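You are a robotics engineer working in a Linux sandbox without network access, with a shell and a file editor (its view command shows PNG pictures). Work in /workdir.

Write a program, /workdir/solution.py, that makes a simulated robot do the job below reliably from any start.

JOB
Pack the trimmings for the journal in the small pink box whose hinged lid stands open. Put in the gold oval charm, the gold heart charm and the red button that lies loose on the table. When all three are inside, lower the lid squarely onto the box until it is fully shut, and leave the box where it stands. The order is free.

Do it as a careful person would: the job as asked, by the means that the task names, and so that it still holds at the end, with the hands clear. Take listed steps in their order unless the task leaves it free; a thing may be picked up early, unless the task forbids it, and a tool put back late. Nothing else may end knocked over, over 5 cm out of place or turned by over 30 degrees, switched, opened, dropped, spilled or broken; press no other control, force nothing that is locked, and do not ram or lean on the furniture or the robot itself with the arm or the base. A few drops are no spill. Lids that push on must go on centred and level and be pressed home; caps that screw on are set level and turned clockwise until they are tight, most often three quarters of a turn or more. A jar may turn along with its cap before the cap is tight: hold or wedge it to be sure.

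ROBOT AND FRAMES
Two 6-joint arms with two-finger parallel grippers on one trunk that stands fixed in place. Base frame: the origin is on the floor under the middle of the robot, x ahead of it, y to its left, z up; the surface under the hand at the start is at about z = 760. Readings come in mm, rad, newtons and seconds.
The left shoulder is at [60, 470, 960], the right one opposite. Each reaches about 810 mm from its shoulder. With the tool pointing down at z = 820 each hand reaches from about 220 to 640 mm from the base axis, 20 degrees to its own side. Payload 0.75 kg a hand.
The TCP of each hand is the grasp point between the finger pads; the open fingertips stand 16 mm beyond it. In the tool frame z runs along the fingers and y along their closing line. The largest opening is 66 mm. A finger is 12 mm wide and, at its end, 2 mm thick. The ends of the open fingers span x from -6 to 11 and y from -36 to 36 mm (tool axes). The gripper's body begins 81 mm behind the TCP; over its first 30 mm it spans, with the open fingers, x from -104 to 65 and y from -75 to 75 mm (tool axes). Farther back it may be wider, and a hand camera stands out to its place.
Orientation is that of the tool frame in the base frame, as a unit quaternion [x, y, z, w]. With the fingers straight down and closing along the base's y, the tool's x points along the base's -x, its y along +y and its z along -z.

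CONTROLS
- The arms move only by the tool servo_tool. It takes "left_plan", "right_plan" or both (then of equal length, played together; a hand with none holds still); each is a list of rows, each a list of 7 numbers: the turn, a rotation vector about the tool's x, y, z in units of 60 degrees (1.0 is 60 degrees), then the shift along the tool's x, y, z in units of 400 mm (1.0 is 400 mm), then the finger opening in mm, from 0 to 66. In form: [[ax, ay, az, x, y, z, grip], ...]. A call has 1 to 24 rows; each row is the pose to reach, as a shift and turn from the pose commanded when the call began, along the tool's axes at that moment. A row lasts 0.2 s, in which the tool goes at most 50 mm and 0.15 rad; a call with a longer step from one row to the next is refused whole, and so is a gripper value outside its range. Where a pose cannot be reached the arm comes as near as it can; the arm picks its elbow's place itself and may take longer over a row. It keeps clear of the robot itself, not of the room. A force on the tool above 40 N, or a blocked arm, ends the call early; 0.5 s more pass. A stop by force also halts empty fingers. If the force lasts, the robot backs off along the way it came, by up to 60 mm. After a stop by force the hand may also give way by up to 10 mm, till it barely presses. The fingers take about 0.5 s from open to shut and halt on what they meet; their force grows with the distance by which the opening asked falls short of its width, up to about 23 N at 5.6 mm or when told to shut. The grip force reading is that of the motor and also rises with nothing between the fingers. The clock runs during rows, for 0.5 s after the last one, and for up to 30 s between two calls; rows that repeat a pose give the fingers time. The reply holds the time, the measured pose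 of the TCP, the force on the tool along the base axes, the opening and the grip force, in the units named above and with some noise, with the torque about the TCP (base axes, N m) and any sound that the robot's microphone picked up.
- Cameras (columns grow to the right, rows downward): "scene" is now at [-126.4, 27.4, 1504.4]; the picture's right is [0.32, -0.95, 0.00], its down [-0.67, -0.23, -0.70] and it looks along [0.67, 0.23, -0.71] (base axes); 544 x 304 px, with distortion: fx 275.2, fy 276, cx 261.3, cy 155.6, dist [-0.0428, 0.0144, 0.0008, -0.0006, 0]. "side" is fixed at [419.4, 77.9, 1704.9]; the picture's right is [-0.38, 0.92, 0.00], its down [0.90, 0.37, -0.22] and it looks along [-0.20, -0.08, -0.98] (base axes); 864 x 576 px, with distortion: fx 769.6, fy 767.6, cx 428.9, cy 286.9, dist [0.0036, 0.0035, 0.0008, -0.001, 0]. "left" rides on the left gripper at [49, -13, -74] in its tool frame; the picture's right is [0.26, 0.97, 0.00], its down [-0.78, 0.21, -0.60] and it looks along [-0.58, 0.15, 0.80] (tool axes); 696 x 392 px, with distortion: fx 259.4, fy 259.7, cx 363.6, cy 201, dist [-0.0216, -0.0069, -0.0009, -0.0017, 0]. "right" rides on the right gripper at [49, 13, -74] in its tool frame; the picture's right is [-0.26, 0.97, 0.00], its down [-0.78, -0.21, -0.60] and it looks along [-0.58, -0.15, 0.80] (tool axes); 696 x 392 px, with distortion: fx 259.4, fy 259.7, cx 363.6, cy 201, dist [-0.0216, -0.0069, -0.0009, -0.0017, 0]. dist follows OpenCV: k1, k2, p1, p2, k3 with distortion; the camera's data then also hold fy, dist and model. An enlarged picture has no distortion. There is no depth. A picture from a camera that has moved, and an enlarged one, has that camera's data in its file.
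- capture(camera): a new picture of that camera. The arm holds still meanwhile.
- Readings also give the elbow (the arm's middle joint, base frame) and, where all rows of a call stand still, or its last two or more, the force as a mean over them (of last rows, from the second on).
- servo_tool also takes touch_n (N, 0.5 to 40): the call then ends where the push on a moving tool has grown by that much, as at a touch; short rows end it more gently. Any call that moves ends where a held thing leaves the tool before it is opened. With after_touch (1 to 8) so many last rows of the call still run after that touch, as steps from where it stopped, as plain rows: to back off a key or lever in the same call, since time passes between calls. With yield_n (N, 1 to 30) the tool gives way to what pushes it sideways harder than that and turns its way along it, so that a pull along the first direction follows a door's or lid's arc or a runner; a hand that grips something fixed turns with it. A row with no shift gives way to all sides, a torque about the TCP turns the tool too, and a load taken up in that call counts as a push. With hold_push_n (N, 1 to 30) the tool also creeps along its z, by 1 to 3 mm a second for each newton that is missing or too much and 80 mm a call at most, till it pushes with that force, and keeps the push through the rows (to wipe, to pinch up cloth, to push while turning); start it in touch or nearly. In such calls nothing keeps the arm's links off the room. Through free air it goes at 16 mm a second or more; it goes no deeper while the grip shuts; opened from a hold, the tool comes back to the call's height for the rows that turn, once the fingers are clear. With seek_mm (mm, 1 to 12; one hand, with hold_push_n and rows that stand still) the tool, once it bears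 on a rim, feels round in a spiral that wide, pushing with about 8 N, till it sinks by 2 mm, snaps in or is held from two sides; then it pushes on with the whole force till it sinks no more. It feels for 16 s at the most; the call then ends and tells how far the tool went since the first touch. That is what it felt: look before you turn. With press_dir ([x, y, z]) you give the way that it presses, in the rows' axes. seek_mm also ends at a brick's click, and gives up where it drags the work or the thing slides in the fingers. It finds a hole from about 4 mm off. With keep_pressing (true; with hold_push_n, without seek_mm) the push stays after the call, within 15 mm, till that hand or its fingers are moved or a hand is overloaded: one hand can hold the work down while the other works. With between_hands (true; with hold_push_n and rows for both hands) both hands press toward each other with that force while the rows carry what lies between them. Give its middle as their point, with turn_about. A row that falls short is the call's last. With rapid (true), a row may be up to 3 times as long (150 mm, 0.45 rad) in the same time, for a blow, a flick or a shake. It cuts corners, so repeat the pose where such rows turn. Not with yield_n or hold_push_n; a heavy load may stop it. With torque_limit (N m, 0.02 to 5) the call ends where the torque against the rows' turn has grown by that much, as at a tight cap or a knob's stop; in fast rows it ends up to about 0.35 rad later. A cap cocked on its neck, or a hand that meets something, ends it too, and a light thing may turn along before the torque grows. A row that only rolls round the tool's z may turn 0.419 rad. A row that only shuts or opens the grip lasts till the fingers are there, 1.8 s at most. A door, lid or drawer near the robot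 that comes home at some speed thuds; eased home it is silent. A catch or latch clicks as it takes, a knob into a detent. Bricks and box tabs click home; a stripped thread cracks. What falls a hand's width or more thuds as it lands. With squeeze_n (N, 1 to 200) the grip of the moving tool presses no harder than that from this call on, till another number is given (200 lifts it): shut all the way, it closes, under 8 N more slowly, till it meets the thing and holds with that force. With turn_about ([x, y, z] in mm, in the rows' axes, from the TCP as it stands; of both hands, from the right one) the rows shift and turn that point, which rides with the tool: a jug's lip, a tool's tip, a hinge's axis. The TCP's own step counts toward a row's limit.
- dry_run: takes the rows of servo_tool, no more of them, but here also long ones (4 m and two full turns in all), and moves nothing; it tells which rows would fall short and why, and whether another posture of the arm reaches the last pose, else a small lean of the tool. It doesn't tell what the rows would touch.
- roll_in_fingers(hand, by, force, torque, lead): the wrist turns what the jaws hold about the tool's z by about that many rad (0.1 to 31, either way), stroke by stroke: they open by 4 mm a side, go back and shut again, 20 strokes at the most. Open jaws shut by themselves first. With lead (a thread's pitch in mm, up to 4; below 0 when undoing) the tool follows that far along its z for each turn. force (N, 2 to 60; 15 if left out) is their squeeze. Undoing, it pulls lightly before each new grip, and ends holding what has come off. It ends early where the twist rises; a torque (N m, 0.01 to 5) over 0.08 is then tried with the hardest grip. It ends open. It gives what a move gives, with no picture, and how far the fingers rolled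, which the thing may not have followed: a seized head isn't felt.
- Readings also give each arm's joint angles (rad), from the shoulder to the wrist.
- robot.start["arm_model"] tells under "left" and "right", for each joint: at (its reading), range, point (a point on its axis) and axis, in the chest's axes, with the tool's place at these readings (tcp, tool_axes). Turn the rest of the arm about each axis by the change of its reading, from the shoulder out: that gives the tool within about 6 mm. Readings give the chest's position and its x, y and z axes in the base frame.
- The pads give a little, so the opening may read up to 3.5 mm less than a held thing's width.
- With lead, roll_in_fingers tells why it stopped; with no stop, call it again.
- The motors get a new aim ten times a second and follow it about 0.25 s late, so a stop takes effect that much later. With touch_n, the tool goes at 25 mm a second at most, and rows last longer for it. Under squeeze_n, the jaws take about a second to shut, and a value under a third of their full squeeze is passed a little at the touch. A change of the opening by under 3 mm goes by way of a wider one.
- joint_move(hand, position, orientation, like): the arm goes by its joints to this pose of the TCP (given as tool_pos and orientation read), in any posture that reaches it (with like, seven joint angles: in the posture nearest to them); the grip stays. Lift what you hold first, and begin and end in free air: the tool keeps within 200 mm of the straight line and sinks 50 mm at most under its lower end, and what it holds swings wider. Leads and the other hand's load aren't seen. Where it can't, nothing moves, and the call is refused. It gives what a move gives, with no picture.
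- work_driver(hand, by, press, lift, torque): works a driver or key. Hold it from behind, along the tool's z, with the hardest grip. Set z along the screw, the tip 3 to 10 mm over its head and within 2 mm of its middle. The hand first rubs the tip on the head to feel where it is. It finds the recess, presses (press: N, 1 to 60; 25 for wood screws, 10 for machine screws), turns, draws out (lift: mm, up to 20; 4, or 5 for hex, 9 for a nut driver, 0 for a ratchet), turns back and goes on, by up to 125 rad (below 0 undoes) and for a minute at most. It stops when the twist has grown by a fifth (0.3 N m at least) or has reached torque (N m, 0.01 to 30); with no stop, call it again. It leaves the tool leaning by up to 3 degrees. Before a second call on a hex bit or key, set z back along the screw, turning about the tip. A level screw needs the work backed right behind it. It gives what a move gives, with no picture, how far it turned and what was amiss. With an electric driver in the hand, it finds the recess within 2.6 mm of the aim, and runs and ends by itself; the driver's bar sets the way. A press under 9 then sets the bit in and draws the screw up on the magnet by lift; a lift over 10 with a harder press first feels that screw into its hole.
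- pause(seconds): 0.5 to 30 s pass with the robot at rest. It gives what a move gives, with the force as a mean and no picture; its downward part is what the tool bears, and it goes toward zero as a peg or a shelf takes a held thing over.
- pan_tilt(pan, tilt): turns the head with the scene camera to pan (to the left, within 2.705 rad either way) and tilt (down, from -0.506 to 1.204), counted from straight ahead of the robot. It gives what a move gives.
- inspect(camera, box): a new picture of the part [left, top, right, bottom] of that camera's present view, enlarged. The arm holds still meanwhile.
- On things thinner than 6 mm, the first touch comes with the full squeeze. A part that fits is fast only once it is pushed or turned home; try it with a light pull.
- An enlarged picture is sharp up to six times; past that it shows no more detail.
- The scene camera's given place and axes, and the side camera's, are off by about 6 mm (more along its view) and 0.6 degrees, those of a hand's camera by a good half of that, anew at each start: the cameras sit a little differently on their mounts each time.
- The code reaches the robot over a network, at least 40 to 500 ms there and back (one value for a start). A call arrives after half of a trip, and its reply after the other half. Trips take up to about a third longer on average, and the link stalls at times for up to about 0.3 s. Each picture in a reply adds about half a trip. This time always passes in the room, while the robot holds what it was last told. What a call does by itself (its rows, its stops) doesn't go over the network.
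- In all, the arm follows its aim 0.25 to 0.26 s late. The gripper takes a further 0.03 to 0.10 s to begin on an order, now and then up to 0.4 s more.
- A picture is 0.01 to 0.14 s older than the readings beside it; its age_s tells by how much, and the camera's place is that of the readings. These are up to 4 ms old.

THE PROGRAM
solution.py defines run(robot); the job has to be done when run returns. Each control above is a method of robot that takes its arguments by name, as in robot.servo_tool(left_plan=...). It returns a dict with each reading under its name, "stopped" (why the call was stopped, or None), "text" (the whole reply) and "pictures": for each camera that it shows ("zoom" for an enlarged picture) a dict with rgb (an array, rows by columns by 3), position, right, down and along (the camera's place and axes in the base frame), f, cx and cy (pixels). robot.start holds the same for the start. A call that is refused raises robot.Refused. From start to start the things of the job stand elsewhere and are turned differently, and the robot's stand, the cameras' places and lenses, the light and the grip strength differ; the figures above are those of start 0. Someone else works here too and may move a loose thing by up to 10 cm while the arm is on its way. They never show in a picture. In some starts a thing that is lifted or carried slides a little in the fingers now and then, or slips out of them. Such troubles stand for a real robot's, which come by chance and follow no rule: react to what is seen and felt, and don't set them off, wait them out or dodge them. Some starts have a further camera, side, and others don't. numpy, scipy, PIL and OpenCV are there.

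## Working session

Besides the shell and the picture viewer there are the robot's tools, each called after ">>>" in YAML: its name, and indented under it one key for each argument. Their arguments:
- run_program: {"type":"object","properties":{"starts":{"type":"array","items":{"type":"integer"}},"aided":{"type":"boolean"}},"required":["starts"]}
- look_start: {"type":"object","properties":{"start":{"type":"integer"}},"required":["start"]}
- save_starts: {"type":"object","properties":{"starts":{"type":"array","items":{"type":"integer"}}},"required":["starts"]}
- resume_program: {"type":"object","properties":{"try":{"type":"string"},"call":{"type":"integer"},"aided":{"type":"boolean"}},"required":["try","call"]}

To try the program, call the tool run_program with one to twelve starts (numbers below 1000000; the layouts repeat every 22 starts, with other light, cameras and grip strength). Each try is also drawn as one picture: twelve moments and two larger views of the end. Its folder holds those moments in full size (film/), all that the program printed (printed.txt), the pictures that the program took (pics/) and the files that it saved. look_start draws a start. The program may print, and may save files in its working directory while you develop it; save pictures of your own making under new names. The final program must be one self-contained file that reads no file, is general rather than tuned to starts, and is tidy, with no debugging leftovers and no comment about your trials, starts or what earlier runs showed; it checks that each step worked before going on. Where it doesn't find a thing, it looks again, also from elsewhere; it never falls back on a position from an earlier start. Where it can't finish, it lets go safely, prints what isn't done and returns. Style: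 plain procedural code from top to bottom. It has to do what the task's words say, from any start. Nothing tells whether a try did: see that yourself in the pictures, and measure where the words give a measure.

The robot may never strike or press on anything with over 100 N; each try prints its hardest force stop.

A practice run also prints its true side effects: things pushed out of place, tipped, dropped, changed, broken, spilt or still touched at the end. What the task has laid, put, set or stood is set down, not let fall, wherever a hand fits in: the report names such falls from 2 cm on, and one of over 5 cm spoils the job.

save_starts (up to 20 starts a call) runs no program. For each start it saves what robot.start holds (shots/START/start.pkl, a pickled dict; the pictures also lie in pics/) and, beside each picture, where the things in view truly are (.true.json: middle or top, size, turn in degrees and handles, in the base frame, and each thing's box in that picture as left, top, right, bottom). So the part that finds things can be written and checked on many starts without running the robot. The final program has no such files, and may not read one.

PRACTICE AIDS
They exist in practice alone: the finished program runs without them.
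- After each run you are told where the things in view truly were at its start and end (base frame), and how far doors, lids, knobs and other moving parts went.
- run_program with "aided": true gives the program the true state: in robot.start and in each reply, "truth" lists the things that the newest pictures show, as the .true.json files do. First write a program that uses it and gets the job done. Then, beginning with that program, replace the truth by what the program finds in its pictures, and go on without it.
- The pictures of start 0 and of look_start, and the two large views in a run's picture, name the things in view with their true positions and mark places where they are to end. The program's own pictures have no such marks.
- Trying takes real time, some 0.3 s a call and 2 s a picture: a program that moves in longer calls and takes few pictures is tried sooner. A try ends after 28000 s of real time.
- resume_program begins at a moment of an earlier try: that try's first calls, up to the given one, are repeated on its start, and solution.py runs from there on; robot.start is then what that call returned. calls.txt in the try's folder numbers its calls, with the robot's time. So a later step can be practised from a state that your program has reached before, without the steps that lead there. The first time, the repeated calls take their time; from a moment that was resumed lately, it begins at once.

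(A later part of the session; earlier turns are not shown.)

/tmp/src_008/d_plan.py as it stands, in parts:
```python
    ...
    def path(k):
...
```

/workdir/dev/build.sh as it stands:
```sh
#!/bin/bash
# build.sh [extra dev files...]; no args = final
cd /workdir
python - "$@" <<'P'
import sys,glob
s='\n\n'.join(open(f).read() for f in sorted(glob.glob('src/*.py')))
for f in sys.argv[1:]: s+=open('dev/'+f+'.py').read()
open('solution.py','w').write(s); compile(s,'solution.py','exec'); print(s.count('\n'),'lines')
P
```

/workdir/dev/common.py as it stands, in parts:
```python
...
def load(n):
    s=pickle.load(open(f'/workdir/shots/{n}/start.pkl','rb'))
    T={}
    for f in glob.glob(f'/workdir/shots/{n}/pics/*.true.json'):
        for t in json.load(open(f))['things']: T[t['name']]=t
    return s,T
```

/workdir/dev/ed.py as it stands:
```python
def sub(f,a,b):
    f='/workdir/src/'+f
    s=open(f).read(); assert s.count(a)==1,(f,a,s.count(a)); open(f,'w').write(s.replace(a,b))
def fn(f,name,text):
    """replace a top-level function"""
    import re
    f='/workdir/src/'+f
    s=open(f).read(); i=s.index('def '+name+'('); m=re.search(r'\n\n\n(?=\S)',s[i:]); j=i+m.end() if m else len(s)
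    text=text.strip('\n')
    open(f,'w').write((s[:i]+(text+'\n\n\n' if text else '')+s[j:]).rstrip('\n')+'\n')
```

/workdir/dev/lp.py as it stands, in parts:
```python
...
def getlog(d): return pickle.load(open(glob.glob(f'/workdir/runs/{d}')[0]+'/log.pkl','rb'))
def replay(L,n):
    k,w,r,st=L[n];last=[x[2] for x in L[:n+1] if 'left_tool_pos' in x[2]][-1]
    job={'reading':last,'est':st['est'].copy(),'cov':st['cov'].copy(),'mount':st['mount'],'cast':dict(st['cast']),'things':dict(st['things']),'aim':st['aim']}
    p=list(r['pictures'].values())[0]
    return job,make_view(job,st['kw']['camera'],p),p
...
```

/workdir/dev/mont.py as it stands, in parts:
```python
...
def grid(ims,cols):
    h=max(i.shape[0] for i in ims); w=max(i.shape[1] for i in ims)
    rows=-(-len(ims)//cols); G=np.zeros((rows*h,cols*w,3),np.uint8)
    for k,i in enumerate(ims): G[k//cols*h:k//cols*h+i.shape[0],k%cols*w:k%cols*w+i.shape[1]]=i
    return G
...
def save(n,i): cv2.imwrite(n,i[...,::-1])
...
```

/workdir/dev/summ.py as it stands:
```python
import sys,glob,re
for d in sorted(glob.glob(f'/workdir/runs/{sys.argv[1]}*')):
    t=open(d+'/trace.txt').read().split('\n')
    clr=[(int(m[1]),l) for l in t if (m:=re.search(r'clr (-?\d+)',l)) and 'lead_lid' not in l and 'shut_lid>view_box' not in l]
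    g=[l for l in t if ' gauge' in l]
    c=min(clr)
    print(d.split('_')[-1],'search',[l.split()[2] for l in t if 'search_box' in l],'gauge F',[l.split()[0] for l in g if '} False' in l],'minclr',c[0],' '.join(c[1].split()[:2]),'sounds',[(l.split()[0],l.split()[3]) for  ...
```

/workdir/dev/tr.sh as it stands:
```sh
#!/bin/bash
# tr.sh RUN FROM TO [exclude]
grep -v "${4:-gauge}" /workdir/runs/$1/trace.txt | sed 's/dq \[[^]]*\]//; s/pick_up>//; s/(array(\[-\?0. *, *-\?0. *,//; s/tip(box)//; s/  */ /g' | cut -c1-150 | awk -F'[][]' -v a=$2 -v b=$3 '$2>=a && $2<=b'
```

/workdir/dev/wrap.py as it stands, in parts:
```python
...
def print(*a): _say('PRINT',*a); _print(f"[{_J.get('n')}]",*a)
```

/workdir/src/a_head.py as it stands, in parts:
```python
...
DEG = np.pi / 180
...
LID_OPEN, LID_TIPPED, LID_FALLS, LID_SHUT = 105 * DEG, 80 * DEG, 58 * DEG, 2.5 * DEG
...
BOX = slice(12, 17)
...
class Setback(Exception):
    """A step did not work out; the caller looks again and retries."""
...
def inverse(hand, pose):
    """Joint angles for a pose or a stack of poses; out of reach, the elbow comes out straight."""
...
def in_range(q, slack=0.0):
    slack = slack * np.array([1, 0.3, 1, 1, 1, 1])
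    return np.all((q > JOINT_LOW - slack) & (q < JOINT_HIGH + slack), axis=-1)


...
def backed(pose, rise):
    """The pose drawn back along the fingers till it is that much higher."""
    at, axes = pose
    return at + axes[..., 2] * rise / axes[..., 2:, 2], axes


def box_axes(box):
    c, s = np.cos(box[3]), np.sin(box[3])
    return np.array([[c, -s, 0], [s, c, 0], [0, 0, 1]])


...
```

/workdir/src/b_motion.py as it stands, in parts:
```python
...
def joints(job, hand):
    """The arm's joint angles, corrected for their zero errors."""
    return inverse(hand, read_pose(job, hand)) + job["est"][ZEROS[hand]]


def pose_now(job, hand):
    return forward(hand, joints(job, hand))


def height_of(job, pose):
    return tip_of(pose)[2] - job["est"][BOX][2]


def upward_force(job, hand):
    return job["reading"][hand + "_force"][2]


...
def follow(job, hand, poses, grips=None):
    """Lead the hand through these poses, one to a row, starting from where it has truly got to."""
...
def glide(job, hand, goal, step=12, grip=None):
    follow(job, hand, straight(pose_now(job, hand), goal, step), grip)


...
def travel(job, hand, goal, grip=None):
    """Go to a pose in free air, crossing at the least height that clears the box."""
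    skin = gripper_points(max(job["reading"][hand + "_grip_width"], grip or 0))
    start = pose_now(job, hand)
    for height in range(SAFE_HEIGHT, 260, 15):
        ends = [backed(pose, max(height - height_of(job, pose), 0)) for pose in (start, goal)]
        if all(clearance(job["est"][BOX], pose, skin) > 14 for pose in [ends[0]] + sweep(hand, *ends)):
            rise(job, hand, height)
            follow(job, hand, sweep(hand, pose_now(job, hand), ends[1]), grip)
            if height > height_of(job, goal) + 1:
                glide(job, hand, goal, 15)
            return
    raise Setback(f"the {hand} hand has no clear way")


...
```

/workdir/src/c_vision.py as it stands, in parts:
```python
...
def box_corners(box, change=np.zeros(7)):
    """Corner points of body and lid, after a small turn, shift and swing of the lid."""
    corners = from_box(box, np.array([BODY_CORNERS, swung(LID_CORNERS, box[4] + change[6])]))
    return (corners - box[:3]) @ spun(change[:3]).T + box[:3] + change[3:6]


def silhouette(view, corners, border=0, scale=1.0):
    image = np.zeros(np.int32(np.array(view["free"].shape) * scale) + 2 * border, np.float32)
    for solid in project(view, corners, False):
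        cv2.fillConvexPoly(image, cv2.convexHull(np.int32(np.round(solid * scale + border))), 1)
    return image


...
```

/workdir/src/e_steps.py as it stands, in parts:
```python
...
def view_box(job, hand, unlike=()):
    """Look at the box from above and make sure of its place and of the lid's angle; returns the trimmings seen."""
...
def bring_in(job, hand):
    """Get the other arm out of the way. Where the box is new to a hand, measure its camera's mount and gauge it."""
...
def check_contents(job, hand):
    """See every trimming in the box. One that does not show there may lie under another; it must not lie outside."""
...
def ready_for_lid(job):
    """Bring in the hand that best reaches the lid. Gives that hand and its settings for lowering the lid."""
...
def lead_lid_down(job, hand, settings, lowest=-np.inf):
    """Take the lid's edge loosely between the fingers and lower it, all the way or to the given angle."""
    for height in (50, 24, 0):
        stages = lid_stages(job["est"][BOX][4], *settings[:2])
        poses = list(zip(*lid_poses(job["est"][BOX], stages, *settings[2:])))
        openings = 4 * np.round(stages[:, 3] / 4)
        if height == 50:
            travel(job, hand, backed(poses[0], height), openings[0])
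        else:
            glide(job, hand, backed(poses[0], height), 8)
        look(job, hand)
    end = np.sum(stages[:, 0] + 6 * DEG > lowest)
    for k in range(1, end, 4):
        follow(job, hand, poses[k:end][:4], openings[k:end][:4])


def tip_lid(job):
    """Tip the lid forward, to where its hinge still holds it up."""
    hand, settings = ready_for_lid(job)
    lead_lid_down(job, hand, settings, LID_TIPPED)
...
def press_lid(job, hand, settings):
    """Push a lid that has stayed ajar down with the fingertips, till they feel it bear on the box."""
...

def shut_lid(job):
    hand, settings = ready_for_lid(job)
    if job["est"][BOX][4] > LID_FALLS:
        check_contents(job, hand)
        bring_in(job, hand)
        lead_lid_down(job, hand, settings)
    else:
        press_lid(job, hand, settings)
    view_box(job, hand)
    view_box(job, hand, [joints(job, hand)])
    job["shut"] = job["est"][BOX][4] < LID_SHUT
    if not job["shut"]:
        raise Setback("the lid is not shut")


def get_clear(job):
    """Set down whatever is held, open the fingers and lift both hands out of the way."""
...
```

View /workdir/dev/m.png

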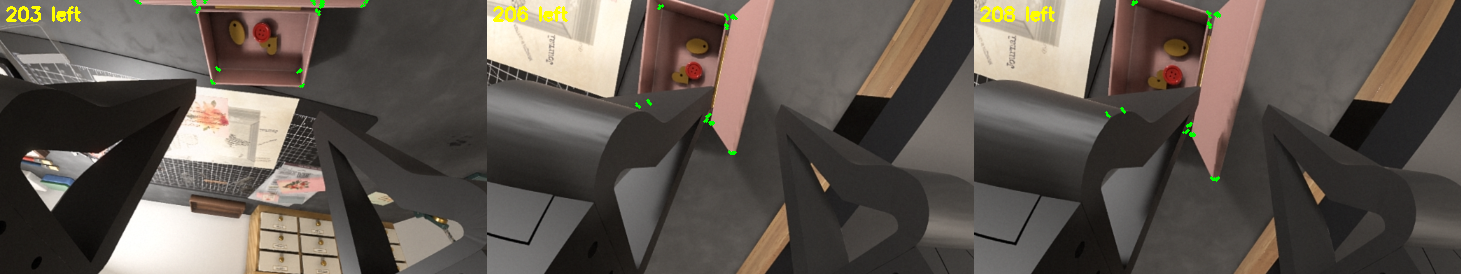

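```bash
cd /workdir && cat > /tmp/e.py <<'E'
import sys;sys.path.insert(0,'/workdir/dev')
from ed import *
sub('e_steps.py','''    """Take the lid's edge loosely between the fingers and lower it, all the way or to the given angle."""''',
'''    """Take the lid's edge loosely between the fingers and lower it, all the way or to the given angle. Near the rim
    the hand draws off early if the lid is heard to be down, or if a finger bears on the box, which could tip it."""''')
sub('e_steps.py','''        follow(job, hand, poses[k:end][:4], openings[k:end][:4])
''','''        follow(job, hand, poses[k:end][:4], openings[k:end][:4])
        if stages[k, 0] < 15 * DEG and ("thud" in job["reading"]["text"] or upward_force(job, hand) > 7.5):
            at, axes = pose_now(job, hand)
            glide(job, hand, (at + box_axes(job["est"][BOX]) @ [0, -15, 2], axes), 3)
            return
''')
fn('e_steps.py','shut_lid','''
def shut_lid(job):
    hand, settings = ready_for_lid(job)
    view_box(job, hand)
    if job["est"][BOX][4] > LID_FALLS:
        check_contents(job, hand)
        bring_in(job, hand)
        lead_lid_down(job, hand, settings)
    else:
        press_lid(job, hand, settings)
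    view_box(job, hand)
    view_box(job, hand, [joints(job, hand)])
    job["shut"] = job["est"][BOX][4] < LID_SHUT
    if not job["shut"]:
        raise Setback("the lid is not shut")
''')
fn('b_motion.py','rise','''
def raised(job, hand, pose, height):
    """The pose drawn back along the fingers till their tips are that high over the table, or as high as can be."""
    poses = [backed(pose, by) for by in np.arange(height - height_of(job, pose), 0, -10)]
    return next((higher for higher in poses if in_range(inverse(hand, higher), 0.12)), pose)


def rise(job, hand, height):
    goal = raised(job, hand, pose_now(job, hand), height)
    for _ in range(2):
        if pose_now(job, hand)[0][2] < goal[0][2] - 5:
            glide(job, hand, goal, 15)
''')
sub('b_motion.py','''ends = [backed(pose, max(height - height_of(job, pose), 0)) for pose in (start, goal)]''','''ends = [raised(job, hand, pose, height) for pose in (start, goal)]''')
E
python /tmp/e.py; python - <<'E'
import pickle
L=pickle.load(open('/workdir/runs/018_start109/log.pkl','rb'))
print([l for l in L[220][2]['text'].split('\n') if 'thud' in l],'thud' in L[219][2]['text'])
E
for a in "100 26 26" "103 103 103" "105 39 39"; do set -- $a; dev/tr.sh 018_start$1 $(($2-1)) $3 seen; done; dev/tr.sh 018_start101 119 127 'seen\|gauge'; grep -h 'lead_lid_down [lr]' runs/01[68]*/trace.txt | grep -o 'F \[[^]]*\]' | awk '{gsub("]","",$4); print int($4)}' | sort -n | uniq -c | tail -12 | tr '\n' ';'; cd dev; python - <<'E'
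from lp import *
ims=[]
for r,n in (('018_start100',26),('018_start103',103),('018_start105',39)):
    L=getlog(r);job,v,p=replay(L,n);im=p['rgb'].copy()
    cv2.drawContours(im,cv2.findContours(np.uint8(silhouette(v,box_corners(job['est'][BOX]))),cv2.RETR_LIST,cv2.CHAIN_APPROX_NONE)[0],-1,(0,255,0),1);ims.append(cv2.resize(im,None,fx=.7,fy=.7))
save('/workdir/dev/m.png',grid(ims,3))
E
```

```text
['heard: thud'] False
[25] glide l 7 [ 8.9 108.8 31.4] err [2.6 0.3 0.8] F [-8.6, 6.2, 4.9] g 42.1 clr 30 lid 105.0
[26] gauge {} False share 0.53 [369.8 77.5 760.6 17.1 105.3] [ 0.2 -0. 0.2 -3. 0.1 3.2]
[26] gauge {'loose': True} True share 0.69 [371.1 77.7 760.7 17.1 103.4] [ 0.2 -0.1 0.2 -3. 0.1 3.1]
[102] locate>bring_in>go_to_see>travel>glide r 1 [102.9 13.8 146.7] err [ 0.2 -0.3 1.6] F [-9.5, -14.1, 0.5] g 65.9 clr 68 lid 105.0
[103] gauge {'loose': True} True share 0.93 [382.2 108. 758.3 267.2 100.9] [ 0.6 0. -0.1 -3.3 -2.1 -2.7]
[103] gauge {'loose': False} True share 0.98 [379.6 107.3 758.6 265.6 102.9] [ 0.6 0.2 -0.1 -2.7 -2. -1.3]
[103] gauge {'loose': False} False share 0.92 [379.6 107.3 758.6 265.6 102.9] [ 0.6 0.2 -0.1 -2.7 -2. -1.3]
[103] gauge {'loose': False} True share 0.91 [370.2 106.2 758.9 265.7 103.9] [ 0.3 -0.1 0.3 -1.3 -1.1 -1.7]
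[38] put_down r 3 [11.3 -3.6 49.7] err [ 0.1 -1.9 -0.2] F [17.2, -1.3, -6.6] g 16.7 clr 30 lid 105.0
[39] gauge {} False share 0.52 [ 453.1 -610.5 762.1 203.1 104.2] [ 0.6 -0.1 -0.2 -4.9 -0.2 4.4]
[39] gauge {'loose': True} False share 0.5 [ 453.1 -610.5 762.1 203.1 104.2] [ 0.6 -0.1 -0.2 -4.9 -0.2 4.4]
[119] put_down r 6 [-42.1 -15.7 45.7] err [-1.8 -3.9 0.1] F [17.9, 22.2, -4.2] g 20.4 clr 9 lid 105.0
[120] put_down r 2 [-16.5 -16.5 48.3] err [0.4 0.3 2.1] F [-3.3, -5.4, -6.7] g 20.4 clr 14 lid 105.0
[122] put_down>glide r 3 [-14.6 -18. 29.8] err [ 0.8 0.4 -0.9] F [-2.9, -4.1, 4.1] g 20.4 clr 11 lid 105.0
[123] put_down>glide r 3 [-11.2 -18.3 17.2] err [-1. 0.2 0.4] F [0.7, -0.4, 5.1] g 20.4 clr 7 lid 105.0
[124] put_down>glide r 2 [-12.3 -24.5 13.1] err [3.6 4.1 5.4] F [-15.1, -21.1, 2.4] g 20.4 clr 3 lid 105.0
[125] put_down r (29,) [-12.5 -25.1 12.9] F [7.7, 8.7, 0.1] g 29.3 0.0
[126] put_down>rise>glide r 4 [-20.6 -20.1 71.4] err [1. 0.6 1.4] F [0.6, 0.9, -7.9] g 29.3 clr 27 lid 105.0
[127] put_down r (66,) [-22.1 -22.2 76.2] F [16.7, 23.3, -1.1] g 66.0 0.2
     16 1;     22 2;     24 3;     44 4;     62 5;     22 6;      2 7;      1 8;      1 13;      1 18;      1 26;      1 33;
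```

View /workdir/dev/m.png

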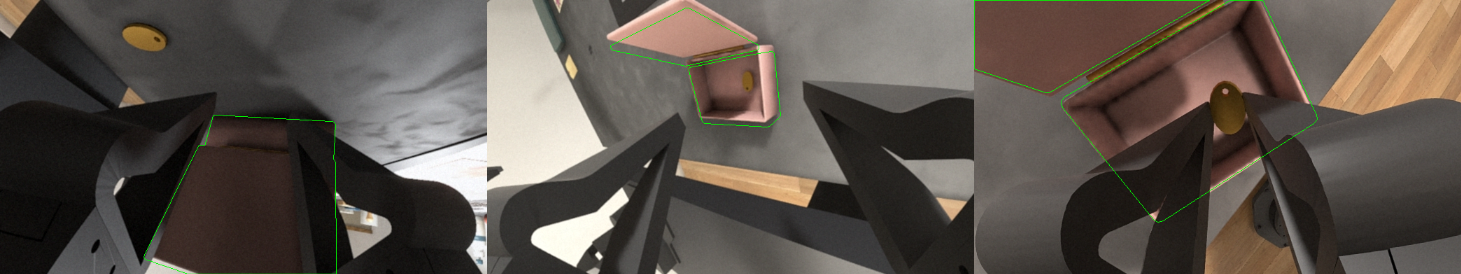

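```bash
cd /workdir && dev/build.sh wrap
```

```text
1519 lines
```

>>> run_program:
  starts: [109,112,113,114,115,116,117,118,119,120,121,131]
  aided: true

```text
start 109: the program ran to its end; ended at 427 s after 225 calls; force stops 0; side effects: none; picture: runs/019_start109/film.png
truly, at the start (base frame, mm): oval charm middle [354.0, 112.0, 761.0], turned 13.0 degrees; box of brass charms middle [454.0, 82.0, 778.0], turned 104.0 degrees; heart charm middle [399.0, -130.0, 761.0], turned 9.0 degrees; button middle [266.0, -104.0, 762.0], turned 54.0 degrees; lid of the box of brass charms middle [396.0, 68.0, 842.0], turned to 105.0 degrees (shut 0.0, open 105.0); square acrylic block middle [552.0, -222.0, 770.0], turned -77.0 degrees; long lettering stamp middle [552.0, -222.0, 764.0], turned 103.0 degrees; pink ledger card middle [615.0, -17.0, 763.0], turned -82.0 degrees; black ink pad middle [659.0, -209.0, 771.0], turned -74.0 degrees; ink pad lid middle [614.0, -328.0, 766.0], turned -4.0 degrees; scrap paper sheet middle [656.0, 22.0, 763.0], its own corners [[522.0, 169.0, 763.0], [565.0, -154.0, 763.0], [789.0, -124.0, 763.0], [746.0, 199.0, 763.0]], 100% lying open
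truly, at the end (base frame, mm): oval charm middle [448.0, 54.0, 765.0], turned 117.0 degrees; box of brass charms middle [447.0, 85.0, 778.0], turned 105.0 degrees; heart charm middle [449.0, 101.0, 765.0], turned -118.0 degrees; button middle [432.0, 83.0, 766.0], turned 5.0 degrees; lid of the box of brass charms middle [451.0, 86.0, 799.0], turned to -0.0 degrees (shut 0.0, open 105.0); white tag middle [540.0, -660.0, 760.0], turned -96.0 degrees; ink pad lid middle [614.0, -328.0, 766.0], turned -4.0 degrees; manila tag middle [535.0, 755.0, 760.0], turned -82.0 degrees; square acrylic block middle [552.0, -222.0, 770.0], turned -77.0 degrees; long lettering stamp middle [552.0, -222.0, 764.0], turned 103.0 degrees; heat tool switch middle [660.0, -671.0, 820.0], slid to 0.0 (shut 0.0, open 12.0)
truly, parts that move: lid of the box of brass charms turns from 0 (shut) to 105 (open) degrees: 105 at the start, -0 to 105 on the way, -0 at the end; heat tool switch slides from 0 (shut) to 12 (open) mm: 0 at the start, 0 to 0 on the way, 0 at the end
[225] The trimmings are in the box and its lid is shut.

start 112: the program ran to its end; ended at 366 s after 211 calls; force stops 0; side effects: none; picture: runs/019_start112/film.png
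truly, at the start (base frame, mm): oval charm middle [451.0, 205.0, 761.0], turned 107.0 degrees; box of brass charms middle [375.0, -36.0, 778.0], turned -87.0 degrees; heart charm middle [455.0, -118.0, 761.0], turned -70.0 degrees; button middle [291.0, -9.0, 762.0], turned -30.0 degrees; lid of the box of brass charms middle [435.0, -33.0, 842.0], turned to 105.0 degrees (shut 0.0, open 105.0); square acrylic block middle [552.0, -172.0, 770.0], turned -77.0 degrees; long lettering stamp middle [552.0, -172.0, 764.0], turned 103.0 degrees; pink ledger card middle [616.0, 33.0, 763.0], turned -82.0 degrees; scrap paper sheet middle [656.0, 72.0, 763.0], its own corners [[522.0, 219.0, 763.0], [565.0, -104.0, 763.0], [789.0, -74.0, 763.0], [746.0, 249.0, 763.0]], 100% lying open; ink pad lid middle [614.0, -278.0, 766.0], turned -4.0 degrees; black ink pad middle [659.0, -159.0, 771.0], turned -74.0 degrees
truly, at the end (base frame, mm): oval charm middle [392.0, -61.0, 765.0], turned 79.0 degrees; box of brass charms middle [379.0, -34.0, 778.0], turned -87.0 degrees; heart charm middle [377.0, -9.0, 765.0], turned -170.0 degrees; button middle [394.0, -31.0, 766.0], turned -180.0 degrees; lid of the box of brass charms middle [375.0, -34.0, 799.0], turned to -0.0 degrees (shut 0.0, open 105.0); white tag middle [540.0, -610.0, 760.0], turned -96.0 degrees; heat tool switch middle [660.0, -621.0, 820.0], slid to 0.0 (shut 0.0, open 12.0); ink pad lid middle [614.0, -278.0, 766.0], turned -4.0 degrees; heat tool middle [660.0, -608.0, 788.0], turned -90.0 degrees; heat tool cord middle [462.0, -796.0, 765.0]; kraft backing card middle [535.0, -750.0, 760.0], turned -86.0 degrees
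truly, parts that move: lid of the box of brass charms turns from 0 (shut) to 105 (open) degrees: 105 at the start, -0 to 105 on the way, -0 at the end; heat tool switch slides from 0 (shut) to 12 (open) mm: 0 at the start, 0 to 0 on the way, 0 at the end
[131] Setback: the button is not where it was seen
[211] The trimmings are in the box and its lid is shut.

start 113: the program ran to its end; ended at 423 s after 223 calls; force stops 0; side effects: none; picture: runs/019_start113/film.png
truly, at the start (base frame, mm): oval charm middle [493.0, 152.0, 761.0], turned 49.0 degrees; box of brass charms middle [378.0, 55.0, 778.0], turned 23.0 degrees; heart charm middle [485.0, -69.0, 761.0], turned -137.0 degrees; button middle [405.0, -33.0, 762.0], turned -83.0 degrees; lid of the box of brass charms middle [354.0, 110.0, 842.0], turned to 105.0 degrees (shut 0.0, open 105.0); square acrylic block middle [602.0, -172.0, 770.0], turned -77.0 degrees; long lettering stamp middle [602.0, -172.0, 764.0], turned 103.0 degrees; pink ledger card middle [666.0, 33.0, 763.0], turned -82.0 degrees
truly, at the end (base frame, mm): oval charm middle [359.0, 45.0, 765.0], turned 23.0 degrees; box of brass charms middle [378.0, 58.0, 778.0], turned 23.0 degrees; heart charm middle [399.0, 82.0, 765.0], turned 102.0 degrees; button middle [370.0, 74.0, 766.0], turned 95.0 degrees; lid of the box of brass charms middle [379.0, 55.0, 799.0], turned to -0.0 degrees (shut 0.0, open 105.0); white tag middle [590.0, -610.0, 760.0], turned -96.0 degrees
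truly, parts that move: lid of the box of brass charms turns from 0 (shut) to 105 (open) degrees: 105 at the start, -0 to 105 on the way, -0 at the end
[85] Setback: the heart charm is not where it was seen
[223] The trimmings are in the box and its lid is shut.

start 114: the program ran to its end; ended at 562 s after 372 calls; force stops 0; side effects: none; picture: runs/019_start114/film.png
truly, at the start (base frame, mm): oval charm middle [504.0, 213.0, 761.0], turned -29.0 degrees; box of brass charms middle [446.0, 85.0, 778.0], turned 60.0 degrees; heart charm middle [413.0, -210.0, 761.0], turned 33.0 degrees; button middle [326.0, -175.0, 762.0], turned 20.0 degrees; lid of the box of brass charms middle [394.0, 115.0, 842.0], turned to 105.0 degrees (shut 0.0, open 105.0); square acrylic block middle [552.0, -171.0, 770.0], turned -77.0 degrees; long lettering stamp middle [552.0, -171.0, 764.0], turned 103.0 degrees; pink ledger card middle [615.0, 33.0, 763.0], turned -82.0 degrees; black ink pad middle [659.0, -159.0, 771.0], turned -74.0 degrees; ink pad lid middle [614.0, -278.0, 766.0], turned -4.0 degrees; scrap paper sheet middle [655.0, 72.0, 763.0], its own corners [[522.0, 219.0, 763.0], [565.0, -104.0, 763.0], [789.0, -74.0, 763.0], [746.0, 249.0, 763.0]], 100% lying open
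truly, at the end (base frame, mm): oval charm middle [435.0, 59.0, 765.0], turned -106.0 degrees; box of brass charms middle [443.0, 86.0, 778.0], turned 59.0 degrees; heart charm middle [453.0, 94.0, 765.0], turned -32.0 degrees; button middle [455.0, 91.0, 769.0], turned -75.0 degrees; lid of the box of brass charms middle [447.0, 84.0, 799.0], turned to -0.0 degrees (shut 0.0, open 105.0); white tag middle [540.0, -610.0, 760.0], turned -96.0 degrees; heat tool switch middle [660.0, -621.0, 820.0], slid to 0.0 (shut 0.0, open 12.0); ink pad lid middle [614.0, -278.0, 766.0], turned -4.0 degrees; heat tool middle [660.0, -608.0, 788.0], turned -90.0 degrees; kraft backing card middle [535.0, -750.0, 760.0], turned -86.0 degrees; heat tool cord middle [462.0, -796.0, 765.0]
truly, parts that move: lid of the box of brass charms turns from 0 (shut) to 105 (open) degrees: 105 at the start, -0 to 105 on the way, -0 at the end; heat tool switch slides from 0 (shut) to 12 (open) mm: 0 at the start, 0 to 0 on the way, 0 at the end
[67] Setback: the oval charm is not where it was seen
[126] Setback: the heart charm is not where it was seen
[372] The trimmings are in the box and its lid is shut.

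start 115: the program ran to its end; ended at 329 s after 171 calls; force stops 0; side effects: none; picture: runs/019_start115/film.png
truly, at the start (base frame, mm): oval charm middle [504.0, 145.0, 761.0], turned 30.0 degrees; box of brass charms middle [398.0, 5.0, 778.0], turned 85.0 degrees; heart charm middle [472.0, -143.0, 761.0], turned -163.0 degrees; button middle [435.0, -168.0, 762.0], turned 111.0 degrees; lid of the box of brass charms middle [338.0, 10.0, 842.0], turned to 105.0 degrees (shut 0.0, open 105.0); square acrylic block middle [602.0, -222.0, 770.0], turned -77.0 degrees; long lettering stamp middle [602.0, -222.0, 764.0], turned 103.0 degrees; pink ledger card middle [665.0, -17.0, 763.0], turned -82.0 degrees; scrap paper sheet middle [706.0, 22.0, 763.0], its own corners [[572.0, 169.0, 763.0], [615.0, -154.0, 763.0], [839.0, -124.0, 763.0], [796.0, 199.0, 763.0]], 100% lying open
truly, at the end (base frame, mm): oval charm middle [381.0, -26.0, 765.0], turned -73.0 degrees; box of brass charms middle [393.0, 4.0, 778.0], turned 84.0 degrees; heart charm middle [378.0, 32.0, 765.0], turned 7.0 degrees; button middle [396.0, 8.0, 766.0], turned -150.0 degrees; lid of the box of brass charms middle [397.0, 4.0, 799.0], turned to -0.0 degrees (shut 0.0, open 105.0); white tag middle [590.0, -660.0, 760.0], turned -96.0 degrees
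truly, parts that move: lid of the box of brass charms turns from 0 (shut) to 105 (open) degrees: 105 at the start, -0 to 105 on the way, -0 at the end
[65] Setback: the heart charm is not where it was seen
[171] The trimmings are in the box and its lid is shut.

start 116: the program ran to its end; ended at 351 s after 220 calls; force stops 0; side effects: none; picture: runs/019_start116/film.png
truly, at the start (base frame, mm): oval charm middle [475.0, 146.0, 761.0], turned 84.0 degrees; box of brass charms middle [460.0, 5.0, 778.0], turned 81.0 degrees; heart charm middle [482.0, -187.0, 761.0], turned -149.0 degrees; button middle [465.0, -234.0, 762.0], turned 65.0 degrees; lid of the box of brass charms middle [401.0, 14.0, 842.0], turned to 105.0 degrees (shut 0.0, open 105.0); square acrylic block middle [602.0, -172.0, 770.0], turned -77.0 degrees; long lettering stamp middle [602.0, -172.0, 764.0], turned 103.0 degrees; ink pad lid middle [664.0, -278.0, 766.0], turned -4.0 degrees; black ink pad middle [709.0, -159.0, 771.0], turned -74.0 degrees; pink ledger card middle [666.0, 33.0, 763.0], turned -82.0 degrees; scrap paper sheet middle [706.0, 72.0, 763.0], its own corners [[572.0, 219.0, 763.0], [615.0, -104.0, 763.0], [839.0, -74.0, 763.0], [796.0, 249.0, 763.0]], 100% lying open; small monogram stamp middle [778.0, -199.0, 764.0], turned -106.0 degrees
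truly, at the end (base frame, mm): oval charm middle [449.0, -11.0, 765.0], turned -70.0 degrees; box of brass charms middle [455.0, 4.0, 778.0], turned 79.0 degrees; heart charm middle [457.0, 30.0, 765.0], turned 151.0 degrees; button middle [461.0, 20.0, 769.0], turned -63.0 degrees; lid of the box of brass charms middle [459.0, 3.0, 799.0], turned to -0.0 degrees (shut 0.0, open 105.0); white tag middle [590.0, -610.0, 760.0], turned -96.0 degrees
truly, parts that move: lid of the box of brass charms turns from 0 (shut) to 105 (open) degrees: 105 at the start, -0 to 105 on the way, -0 at the end
[220] The trimmings are in the box and its lid is shut.

start 117: the program ran to its end; ended at 285 s after 164 calls; force stops 0; side effects: none; picture: runs/019_start117/film.png
truly, at the start (base frame, mm): oval charm middle [471.0, 14.0, 761.0], turned -103.0 degrees; box of brass charms middle [349.0, 73.0, 778.0], turned -23.0 degrees; heart charm middle [436.0, -87.0, 761.0], turned 38.0 degrees; button middle [384.0, -136.0, 762.0], turned 1.0 degrees; lid of the box of brass charms middle [372.0, 128.0, 842.0], turned to 105.0 degrees (shut 0.0, open 105.0); pink ledger card middle [615.0, -17.0, 763.0], turned -82.0 degrees; square acrylic block middle [552.0, -221.0, 770.0], turned -77.0 degrees; long lettering stamp middle [552.0, -221.0, 764.0], turned 103.0 degrees; scrap paper sheet middle [655.0, 22.0, 763.0], its own corners [[522.0, 169.0, 763.0], [565.0, -154.0, 763.0], [789.0, -124.0, 763.0], [746.0, 199.0, 763.0]], 100% lying open
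truly, at the end (base frame, mm): oval charm middle [377.0, 70.0, 765.0], turned -33.0 degrees; box of brass charms middle [349.0, 76.0, 778.0], turned -23.0 degrees; heart charm middle [330.0, 97.0, 765.0], turned -101.0 degrees; button middle [348.0, 69.0, 766.0], turned 66.0 degrees; lid of the box of brass charms middle [347.0, 73.0, 799.0], turned to -0.0 degrees (shut 0.0, open 105.0); white tag middle [540.0, -660.0, 760.0], turned -96.0 degrees; ink pad lid middle [614.0, -328.0, 766.0], turned -4.0 degrees; square acrylic block middle [552.0, -221.0, 770.0], turned -77.0 degrees; long lettering stamp middle [552.0, -221.0, 764.0], turned 103.0 degrees; manila tag middle [535.0, 755.0, 760.0], turned -82.0 degrees; heat tool switch middle [660.0, -671.0, 820.0], slid to 0.0 (shut 0.0, open 12.0)
truly, parts that move: lid of the box of brass charms turns from 0 (shut) to 105 (open) degrees: 105 at the start, -0 to 105 on the way, -0 at the end; heat tool switch slides from 0 (shut) to 12 (open) mm: 0 at the start, 0 to 0 on the way, 0 at the end
[164] The trimmings are in the box and its lid is shut.

start 118: the program ran to its end; ended at 343 s after 205 calls; force stops 0; side effects: none; picture: runs/019_start118/film.png
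truly, at the start (base frame, mm): oval charm middle [340.0, 182.0, 761.0], turned 103.0 degrees; box of brass charms middle [398.0, 84.0, 778.0], turned -115.0 degrees; heart charm middle [354.0, -161.0, 761.0], turned 41.0 degrees; button middle [380.0, -25.0, 762.0], turned 65.0 degrees; lid of the box of brass charms middle [452.0, 59.0, 842.0], turned to 105.0 degrees (shut 0.0, open 105.0); square acrylic block middle [552.0, -172.0, 770.0], turned -77.0 degrees; long lettering stamp middle [552.0, -172.0, 764.0], turned 103.0 degrees
truly, at the end (base frame, mm): oval charm middle [420.0, 102.0, 765.0], turned 78.0 degrees; box of brass charms middle [400.0, 79.0, 778.0], turned -114.0 degrees; heart charm middle [395.0, 50.0, 765.0], turned 140.0 degrees; button middle [412.0, 74.0, 766.0], turned -82.0 degrees; lid of the box of brass charms middle [396.0, 81.0, 799.0], turned to -0.0 degrees (shut 0.0, open 105.0); white tag middle [540.0, -610.0, 760.0], turned -96.0 degrees; heat tool switch middle [660.0, -621.0, 820.0], slid to 0.0 (shut 0.0, open 12.0); ink pad lid middle [614.0, -278.0, 766.0], turned -4.0 degrees; heat tool middle [660.0, -608.0, 788.0], turned -90.0 degrees; kraft backing card middle [535.0, -750.0, 760.0], turned -86.0 degrees; heat tool cord middle [462.0, -796.0, 765.0]
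truly, parts that move: lid of the box of brass charms turns from 0 (shut) to 105 (open) degrees: 105 at the start, -0 to 105 on the way, -0 at the end; heat tool switch slides from 0 (shut) to 12 (open) mm: 0 at the start, 0 to 0 on the way, 0 at the end
[135] Setback: the button is not where it was seen
[205] The trimmings are in the box and its lid is shut.

start 119: the program ran to its end; ended at 344 s after 229 calls; force stops 0; side effects: none; picture: runs/019_start119/film.png
truly, at the start (base frame, mm): oval charm middle [377.0, 147.0, 761.0], turned 65.0 degrees; box of brass charms middle [449.0, -10.0, 778.0], turned 64.0 degrees; heart charm middle [396.0, -170.0, 761.0], turned -1.0 degrees; button middle [333.0, -112.0, 762.0], turned -39.0 degrees; lid of the box of brass charms middle [395.0, 17.0, 842.0], turned to 105.0 degrees (shut 0.0, open 105.0); pink ledger card middle [615.0, -67.0, 763.0], turned -82.0 degrees; scrap paper sheet middle [655.0, -28.0, 763.0], its own corners [[522.0, 119.0, 763.0], [565.0, -204.0, 763.0], [789.0, -174.0, 763.0], [746.0, 149.0, 763.0]], 100% lying open
truly, at the end (base frame, mm): oval charm middle [453.0, 21.0, 765.0], turned -130.0 degrees; box of brass charms middle [445.0, -10.0, 778.0], turned 63.0 degrees; heart charm middle [457.0, 19.0, 768.0], turned -48.0 degrees; button middle [433.0, -2.0, 766.0], turned -126.0 degrees; lid of the box of brass charms middle [449.0, -12.0, 799.0], turned to -0.0 degrees (shut 0.0, open 105.0); manila tag middle [535.0, 705.0, 760.0], turned -82.0 degrees; white tag middle [540.0, -710.0, 760.0], turned -96.0 degrees; ink pad lid middle [614.0, -378.0, 766.0], turned -4.0 degrees; square acrylic block middle [552.0, -271.0, 770.0], turned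 -77.0 degrees; long lettering stamp middle [552.0, -271.0, 764.0], turned 103.0 degrees
truly, parts that move: lid of the box of brass charms turns from 0 (shut) to 105 (open) degrees: 105 at the start, -0 to 105 on the way, -0 at the end
[229] The trimmings are in the box and its lid is shut.

start 120: the program ran to its end; ended at 1112 s after 720 calls; force stops 0; side effects: none; picture: runs/019_start120/film.png
truly, at the start (base frame, mm): oval charm middle [431.0, 214.0, 761.0], turned -136.0 degrees; box of brass charms middle [454.0, 22.0, 778.0], turned 101.0 degrees; heart charm middle [356.0, -50.0, 761.0], turned -153.0 degrees; button middle [268.0, -113.0, 762.0], turned -118.0 degrees; lid of the box of brass charms middle [395.0, 11.0, 842.0], turned to 105.0 degrees (shut 0.0, open 105.0); pink ledger card middle [615.0, 33.0, 763.0], turned -82.0 degrees; square acrylic block middle [552.0, -171.0, 770.0], turned -77.0 degrees; scrap paper sheet middle [655.0, 72.0, 763.0], its own corners [[522.0, 219.0, 763.0], [565.0, -104.0, 763.0], [789.0, -74.0, 763.0], [746.0, 249.0, 763.0]], 100% lying open; long lettering stamp middle [552.0, -171.0, 764.0], turned 103.0 degrees
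truly, at the end (base frame, mm): oval charm middle [449.0, -14.0, 765.0], turned -59.0 degrees; box of brass charms middle [447.0, 25.0, 778.0], turned 101.0 degrees; heart charm middle [438.0, 19.0, 765.0], turned -57.0 degrees; button middle [444.0, -4.0, 768.0], turned 109.0 degrees; lid of the box of brass charms middle [451.0, 26.0, 799.0], turned to -0.0 degrees (shut 0.0, open 105.0); white tag middle [540.0, -610.0, 760.0], turned -96.0 degrees; heat tool switch middle [660.0, -621.0, 820.0], slid to 0.0 (shut 0.0, open 12.0); heat tool cord middle [462.0, -796.0, 765.0]; kraft backing card middle [535.0, -750.0, 760.0], turned -86.0 degrees; heat tool middle [660.0, -608.0, 788.0], turned -90.0 degrees
truly, parts that move: lid of the box of brass charms turns from 0 (shut) to 105 (open) degrees: 105 at the start, -0 to 105 on the way, -0 at the end; heat tool switch slides from 0 (shut) to 12 (open) mm: 0 at the start, 0 to 0 on the way, 0 at the end
[39] Setback: the box is not as it was seen before
[105] Setback: the fingers missed the heart charm
[115] Setback: the heart charm is not where it was seen
[137] Setback: the left arm stopped short: stopped in row 3 (left hand): the held thing left the tool; the commanded pose is now the measured one
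[137] Setback: the heart charm slipped out of the fingers
[404] Setback: 72.0 is not a number from 0 to 66
[543] Setback: 68.0 is not a number from 0 to 66
[718] The trimmings are in the box and its lid is shut.

start 121: the program ran to its end; ended at 326 s after 180 calls; force stops 0; side effects: none; picture: runs/019_start121/film.png
truly, at the start (base frame, mm): oval charm middle [505.0, 191.0, 761.0], turned -93.0 degrees; box of brass charms middle [345.0, -72.0, 778.0], turned 77.0 degrees; heart charm middle [468.0, -128.0, 761.0], turned -155.0 degrees; button middle [457.0, -170.0, 762.0], turned -127.0 degrees; lid of the box of brass charms middle [287.0, -59.0, 842.0], turned to 105.0 degrees (shut 0.0, open 105.0); square acrylic block middle [552.0, -271.0, 770.0], turned -77.0 degrees; long lettering stamp middle [552.0, -271.0, 764.0], turned 103.0 degrees; ink pad lid middle [614.0, -378.0, 766.0], turned -4.0 degrees; black ink pad middle [659.0, -259.0, 771.0], turned -74.0 degrees; pink ledger card middle [615.0, -67.0, 763.0], turned -82.0 degrees; scrap paper sheet middle [655.0, -28.0, 763.0], its own corners [[522.0, 119.0, 763.0], [565.0, -204.0, 763.0], [789.0, -174.0, 763.0], [746.0, 149.0, 763.0]], 100% lying open; small monogram stamp middle [728.0, -299.0, 764.0], turned -106.0 degrees; grey pear stamp middle [740.0, -345.0, 765.0], turned -90.0 degrees; postcard lettering stamp middle [771.0, -246.0, 764.0], turned -165.0 degrees; grey key stamp middle [776.0, -356.0, 764.0], turned -90.0 degrees; long acrylic block middle [720.0, -500.0, 765.0], turned -6.0 degrees
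truly, at the end (base frame, mm): oval charm middle [330.0, -102.0, 765.0], turned -92.0 degrees; box of brass charms middle [340.0, -72.0, 778.0], turned 76.0 degrees; heart charm middle [336.0, -48.0, 765.0], turned -72.0 degrees; button middle [340.0, -75.0, 766.0], turned -36.0 degrees; lid of the box of brass charms middle [344.0, -73.0, 799.0], turned to -0.0 degrees (shut 0.0, open 105.0); square acrylic block middle [552.0, -271.0, 770.0], turned -77.0 degrees; ink pad lid middle [614.0, -378.0, 766.0], turned -4.0 degrees; long lettering stamp middle [552.0, -271.0, 764.0], turned 103.0 degrees; manila tag middle [535.0, 705.0, 760.0], turned -82.0 degrees; white tag middle [540.0, -710.0, 760.0], turned -96.0 degrees
truly, parts that move: lid of the box of brass charms turns from 0 (shut) to 105 (open) degrees: 105 at the start, -0 to 105 on the way, -0 at the end; heat tool switch slides from 0 (shut) to 12 (open) mm: 0 at the start, 0 to 0 on the way, 0 at the end
[180] The trimmings are in the box and its lid is shut.

start 131: the program ran to its end; ended at 440 s after 258 calls; force stops 0; side effects: none; picture: runs/019_start131/film.png
truly, at the start (base frame, mm): oval charm middle [354.0, 112.0, 761.0], turned 13.0 degrees; box of brass charms middle [454.0, 82.0, 778.0], turned 104.0 degrees; heart charm middle [399.0, -130.0, 761.0], turned 9.0 degrees; button middle [266.0, -104.0, 762.0], turned 54.0 degrees; lid of the box of brass charms middle [396.0, 68.0, 842.0], turned to 105.0 degrees (shut 0.0, open 105.0); square acrylic block middle [552.0, -221.0, 770.0], turned -77.0 degrees; pink ledger card middle [615.0, -17.0, 763.0], turned -82.0 degrees; long lettering stamp middle [552.0, -221.0, 764.0], turned 103.0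 degrees; scrap paper sheet middle [655.0, 22.0, 763.0], its own corners [[522.0, 169.0, 763.0], [565.0, -154.0, 763.0], [789.0, -124.0, 763.0], [746.0, 199.0, 763.0]], 100% lying open
truly, at the end (base frame, mm): oval charm middle [446.0, 55.0, 765.0], turned -61.0 degrees; box of brass charms middle [449.0, 84.0, 778.0], turned 105.0 degrees; heart charm middle [444.0, 91.0, 765.0], turned 5.0 degrees; button middle [458.0, 93.0, 768.0], turned 0.0 degrees; lid of the box of brass charms middle [453.0, 85.0, 799.0], turned to -0.0 degrees (shut 0.0, open 105.0); white tag middle [540.0, -660.0, 760.0], turned -96.0 degrees; ink pad lid middle [614.0, -328.0, 766.0], turned -4.0 degrees; manila tag middle [535.0, 755.0, 760.0], turned -82.0 degrees; square acrylic block middle [552.0, -221.0, 770.0], turned -77.0 degrees; long lettering stamp middle [552.0, -221.0, 764.0], turned 103.0 degrees; heat tool switch middle [660.0, -671.0, 820.0], slid to 0.0 (shut 0.0, open 12.0)
truly, parts that move: lid of the box of brass charms turns from 0 (shut) to 105 (open) degrees: 105 at the start, -0 to 105 on the way, -0 at the end; heat tool switch slides from 0 (shut) to 12 (open) mm: 0 at the start, 0 to 0 on the way, 0 at the end
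[96] Setback: the heart charm is not where it was seen
[258] The trimmings are in the box and its lid is shut.
```

```bash
cd /workdir && python dev/summ.py 019 | sed 's/search \[[^]]*\]//; s/pick_up>//' | cut -c1-170; dev/tr.sh 019_start120 0 720 seen | grep 'plan_lid\|PRINT' | cut -c1-70; dev/tr.sh 019_start120 36 39 seen; dev/tr.sh 019_start120 250 404 seen | grep gauge | tail -3; cd dev;  python pinch.py bad 019; cat > tilt.py <<'E'
import sys,glob,pickle,numpy as np
for d in sorted(glob.glob(f'/workdir/runs/{sys.argv[1]}*')):
    L=pickle.load(open(d+'/log.pkl','rb'));B=[(n,t) for n,x in enumerate(L) for t in x[2].get('truth') or [] if t['name']=='box of brass charms']
    mv=[(b[0],L[b[0]][1].split('>')[-1][:8],round(np.linalg.norm(np.subtract(a[1]['centre'],b[1]['centre'])))) for a,b in zip(B,B[1:]) if np.linalg.norm(np.subtract(a[1]['centre'],b[1]['centre']))>2.5]
    print(d.split('_')[-1],'tilt',max(t.get('tilt',0) for n,t in B),mv,'maxF',round(max(np.linalg.norm(x[2].get(h+'_force',0)) for x in L for h in ('left','right'))))
E
python tilt.py 019
```

```text
start109  gauge F [] minclr 8 [141] put_down sounds [] lid ['-0.1'] scan 0 highcarry 0
start112  gauge F [] minclr 9 [160] put_down sounds [] lid ['-0.5'] scan 1 highcarry 0
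start113  gauge F [] minclr 9 [174] put_down sounds [] lid ['-0.2'] scan 0 highcarry 0
start114  gauge F ['[162]'] minclr 10 [97] put_down>glide sounds [('[361]', 'thud')] lid ['-0.2'] scan 19 highcarry 0
start115  gauge F [] minclr 11 [128] put_down>glide sounds [] lid ['-0.9'] scan 0 highcarry 0
start116  gauge F [] minclr 10 [116] put_down>glide sounds [('[210]', 'thud')] lid ['-5.6'] scan 18 highcarry 0
start117  gauge F [] minclr 11 [117] put_down sounds [] lid ['-1.3'] scan 0 highcarry 0
start118  gauge F [] minclr 11 [163] put_down>glide sounds [] lid ['-0.3'] scan 0 highcarry 0
start119  gauge F [] minclr 9 [81] put_down sounds [] lid ['0.2'] scan 3 highcarry 0
start120  gauge F ['[39]', '[39]', '[315]'] minclr 4 [249] put_down>glide sounds [('[137]', 'in'), ('[705]', 'thud')] lid ['0.2'] scan 119 highcarry 0
start121  gauge F [] minclr 11 [108] put_down sounds [('[172]', 'thud')] lid ['-0.2'] scan 0 highcarry 0
start131  gauge F [] minclr 11 [218] put_down sounds [('[249]', 'thud')] lid ['-8.2'] scan 0 highcarry 0
[105] PRINT Setback: the fingers missed the heart charm
[137] PRINT Setback: the left arm stopped short: stopped in row 3 (lef
[137] PRINT Setback: the heart charm slipped out of the fingers
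[203] plan_lid left 2.8 [ 0. 25. 30. 0. 18.]
[203] plan_lid right 7.9 [ 0. 15. -40. 180. -18.]
[254] plan_lid left 2.6 [ 0. 25. 30. 0. 18.]
[254] plan_lid right 8.1 [ 0. 15. -40. 180. -18.]
[404] PRINT Setback: 72.0 is not a number from 0 to 66
[404] plan_lid left 1.7 [ 0. 25. 20. 0. 18.]
[404] plan_lid right 9.8 [ 0. 15. -40. 180. -36.]
[543] PRINT Setback: 68.0 is not a number from 0 to 66
[543] plan_lid left 2.3 [ 0. 25. 30. 0. 0.]
[543] plan_lid right 7.3 [ 0. 15. -40. 180. -18.]
[718] PRINT The trimmings are in the box and its lid is shut.
[36] put_down l 6 [116.1 -11.2 38.6] err [-1.8 2.7 1.1] F [-11.6, 10.6, 2.4] g 16.6 clr 41 lid 105.0
[37] put_down l 6 [ 34.6 -10.8 50.2] err [1.7 0.6 0.3] F [-16.9, 14.4, 1.6] g 16.6 clr 15 lid 105.0
[38] put_down l 3 [-5.4 -6. 50.5] err [-1.1 -0.4 -1. ] F [-12.7, 11.1, 2.8] g 16.6 clr 30 lid 105.0
[39] gauge {} False share 0.52 [446. 9.6 759.5 99.7 104.9] [-0.2 0.3 -0.7 3.5 0.8 -0.5]
[39] gauge {'loose': True} False share 0.46 [446. 9.6 759.5 99.7 104.9] [-0.2 0.3 -0.7 3.5 0.8 -0.5]
[315] gauge {'loose': False} False share 0.5 [444. 15. 761.4 104.5 -1.7] [ 0.5 0.8 0.9 -1.2 0.7 -0.7]
[315] gauge {'loose': False} True share 0.63 [429.5 19.4 761.2 104.6 -2.8] [-0.2 0.3 1.6 2.6 1.1 -4.6]
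[315] gauge {'loose': False} True share 0.64 [429. 25.1 761.4 103.9 0.5] [-0.4 0.4 1.3 3.9 0.3 -3.8]
run call item lean q2 aside off z width skew grip Fz 43
19_120 105 hear 21 0.86 1.4 -1.0 2.8 23.2 -0.4 0.0 3.4 LOST@1
19_120 136 hear 20 0.71 -1.1 -0.5 2.7 22.7 -2.6 19.8 6.1 LOST@2
start109 tilt 0 [(185, 'set_grip', 3), (211, 'lead_lid', 3)] maxF 33
start112 tilt 0 [] maxF 29
start113 tilt 0 [] maxF 34
start114 tilt 0 [] maxF 36
start115 tilt 0 [(158, 'lead_lid', 3)] maxF 31
start116 tilt 0 [] maxF 35
start117 tilt 0 [] maxF 34
start118 tilt 0 [] maxF 35
start119 tilt 0 [] maxF 28
start120 tilt 0 [(42, 'glide', 3), (704, 'lead_lid', 3)] maxF 30
start121 tilt 0 [] maxF 30
start131 tilt 0 [(249, 'lead_lid', 3)] maxF 35
```

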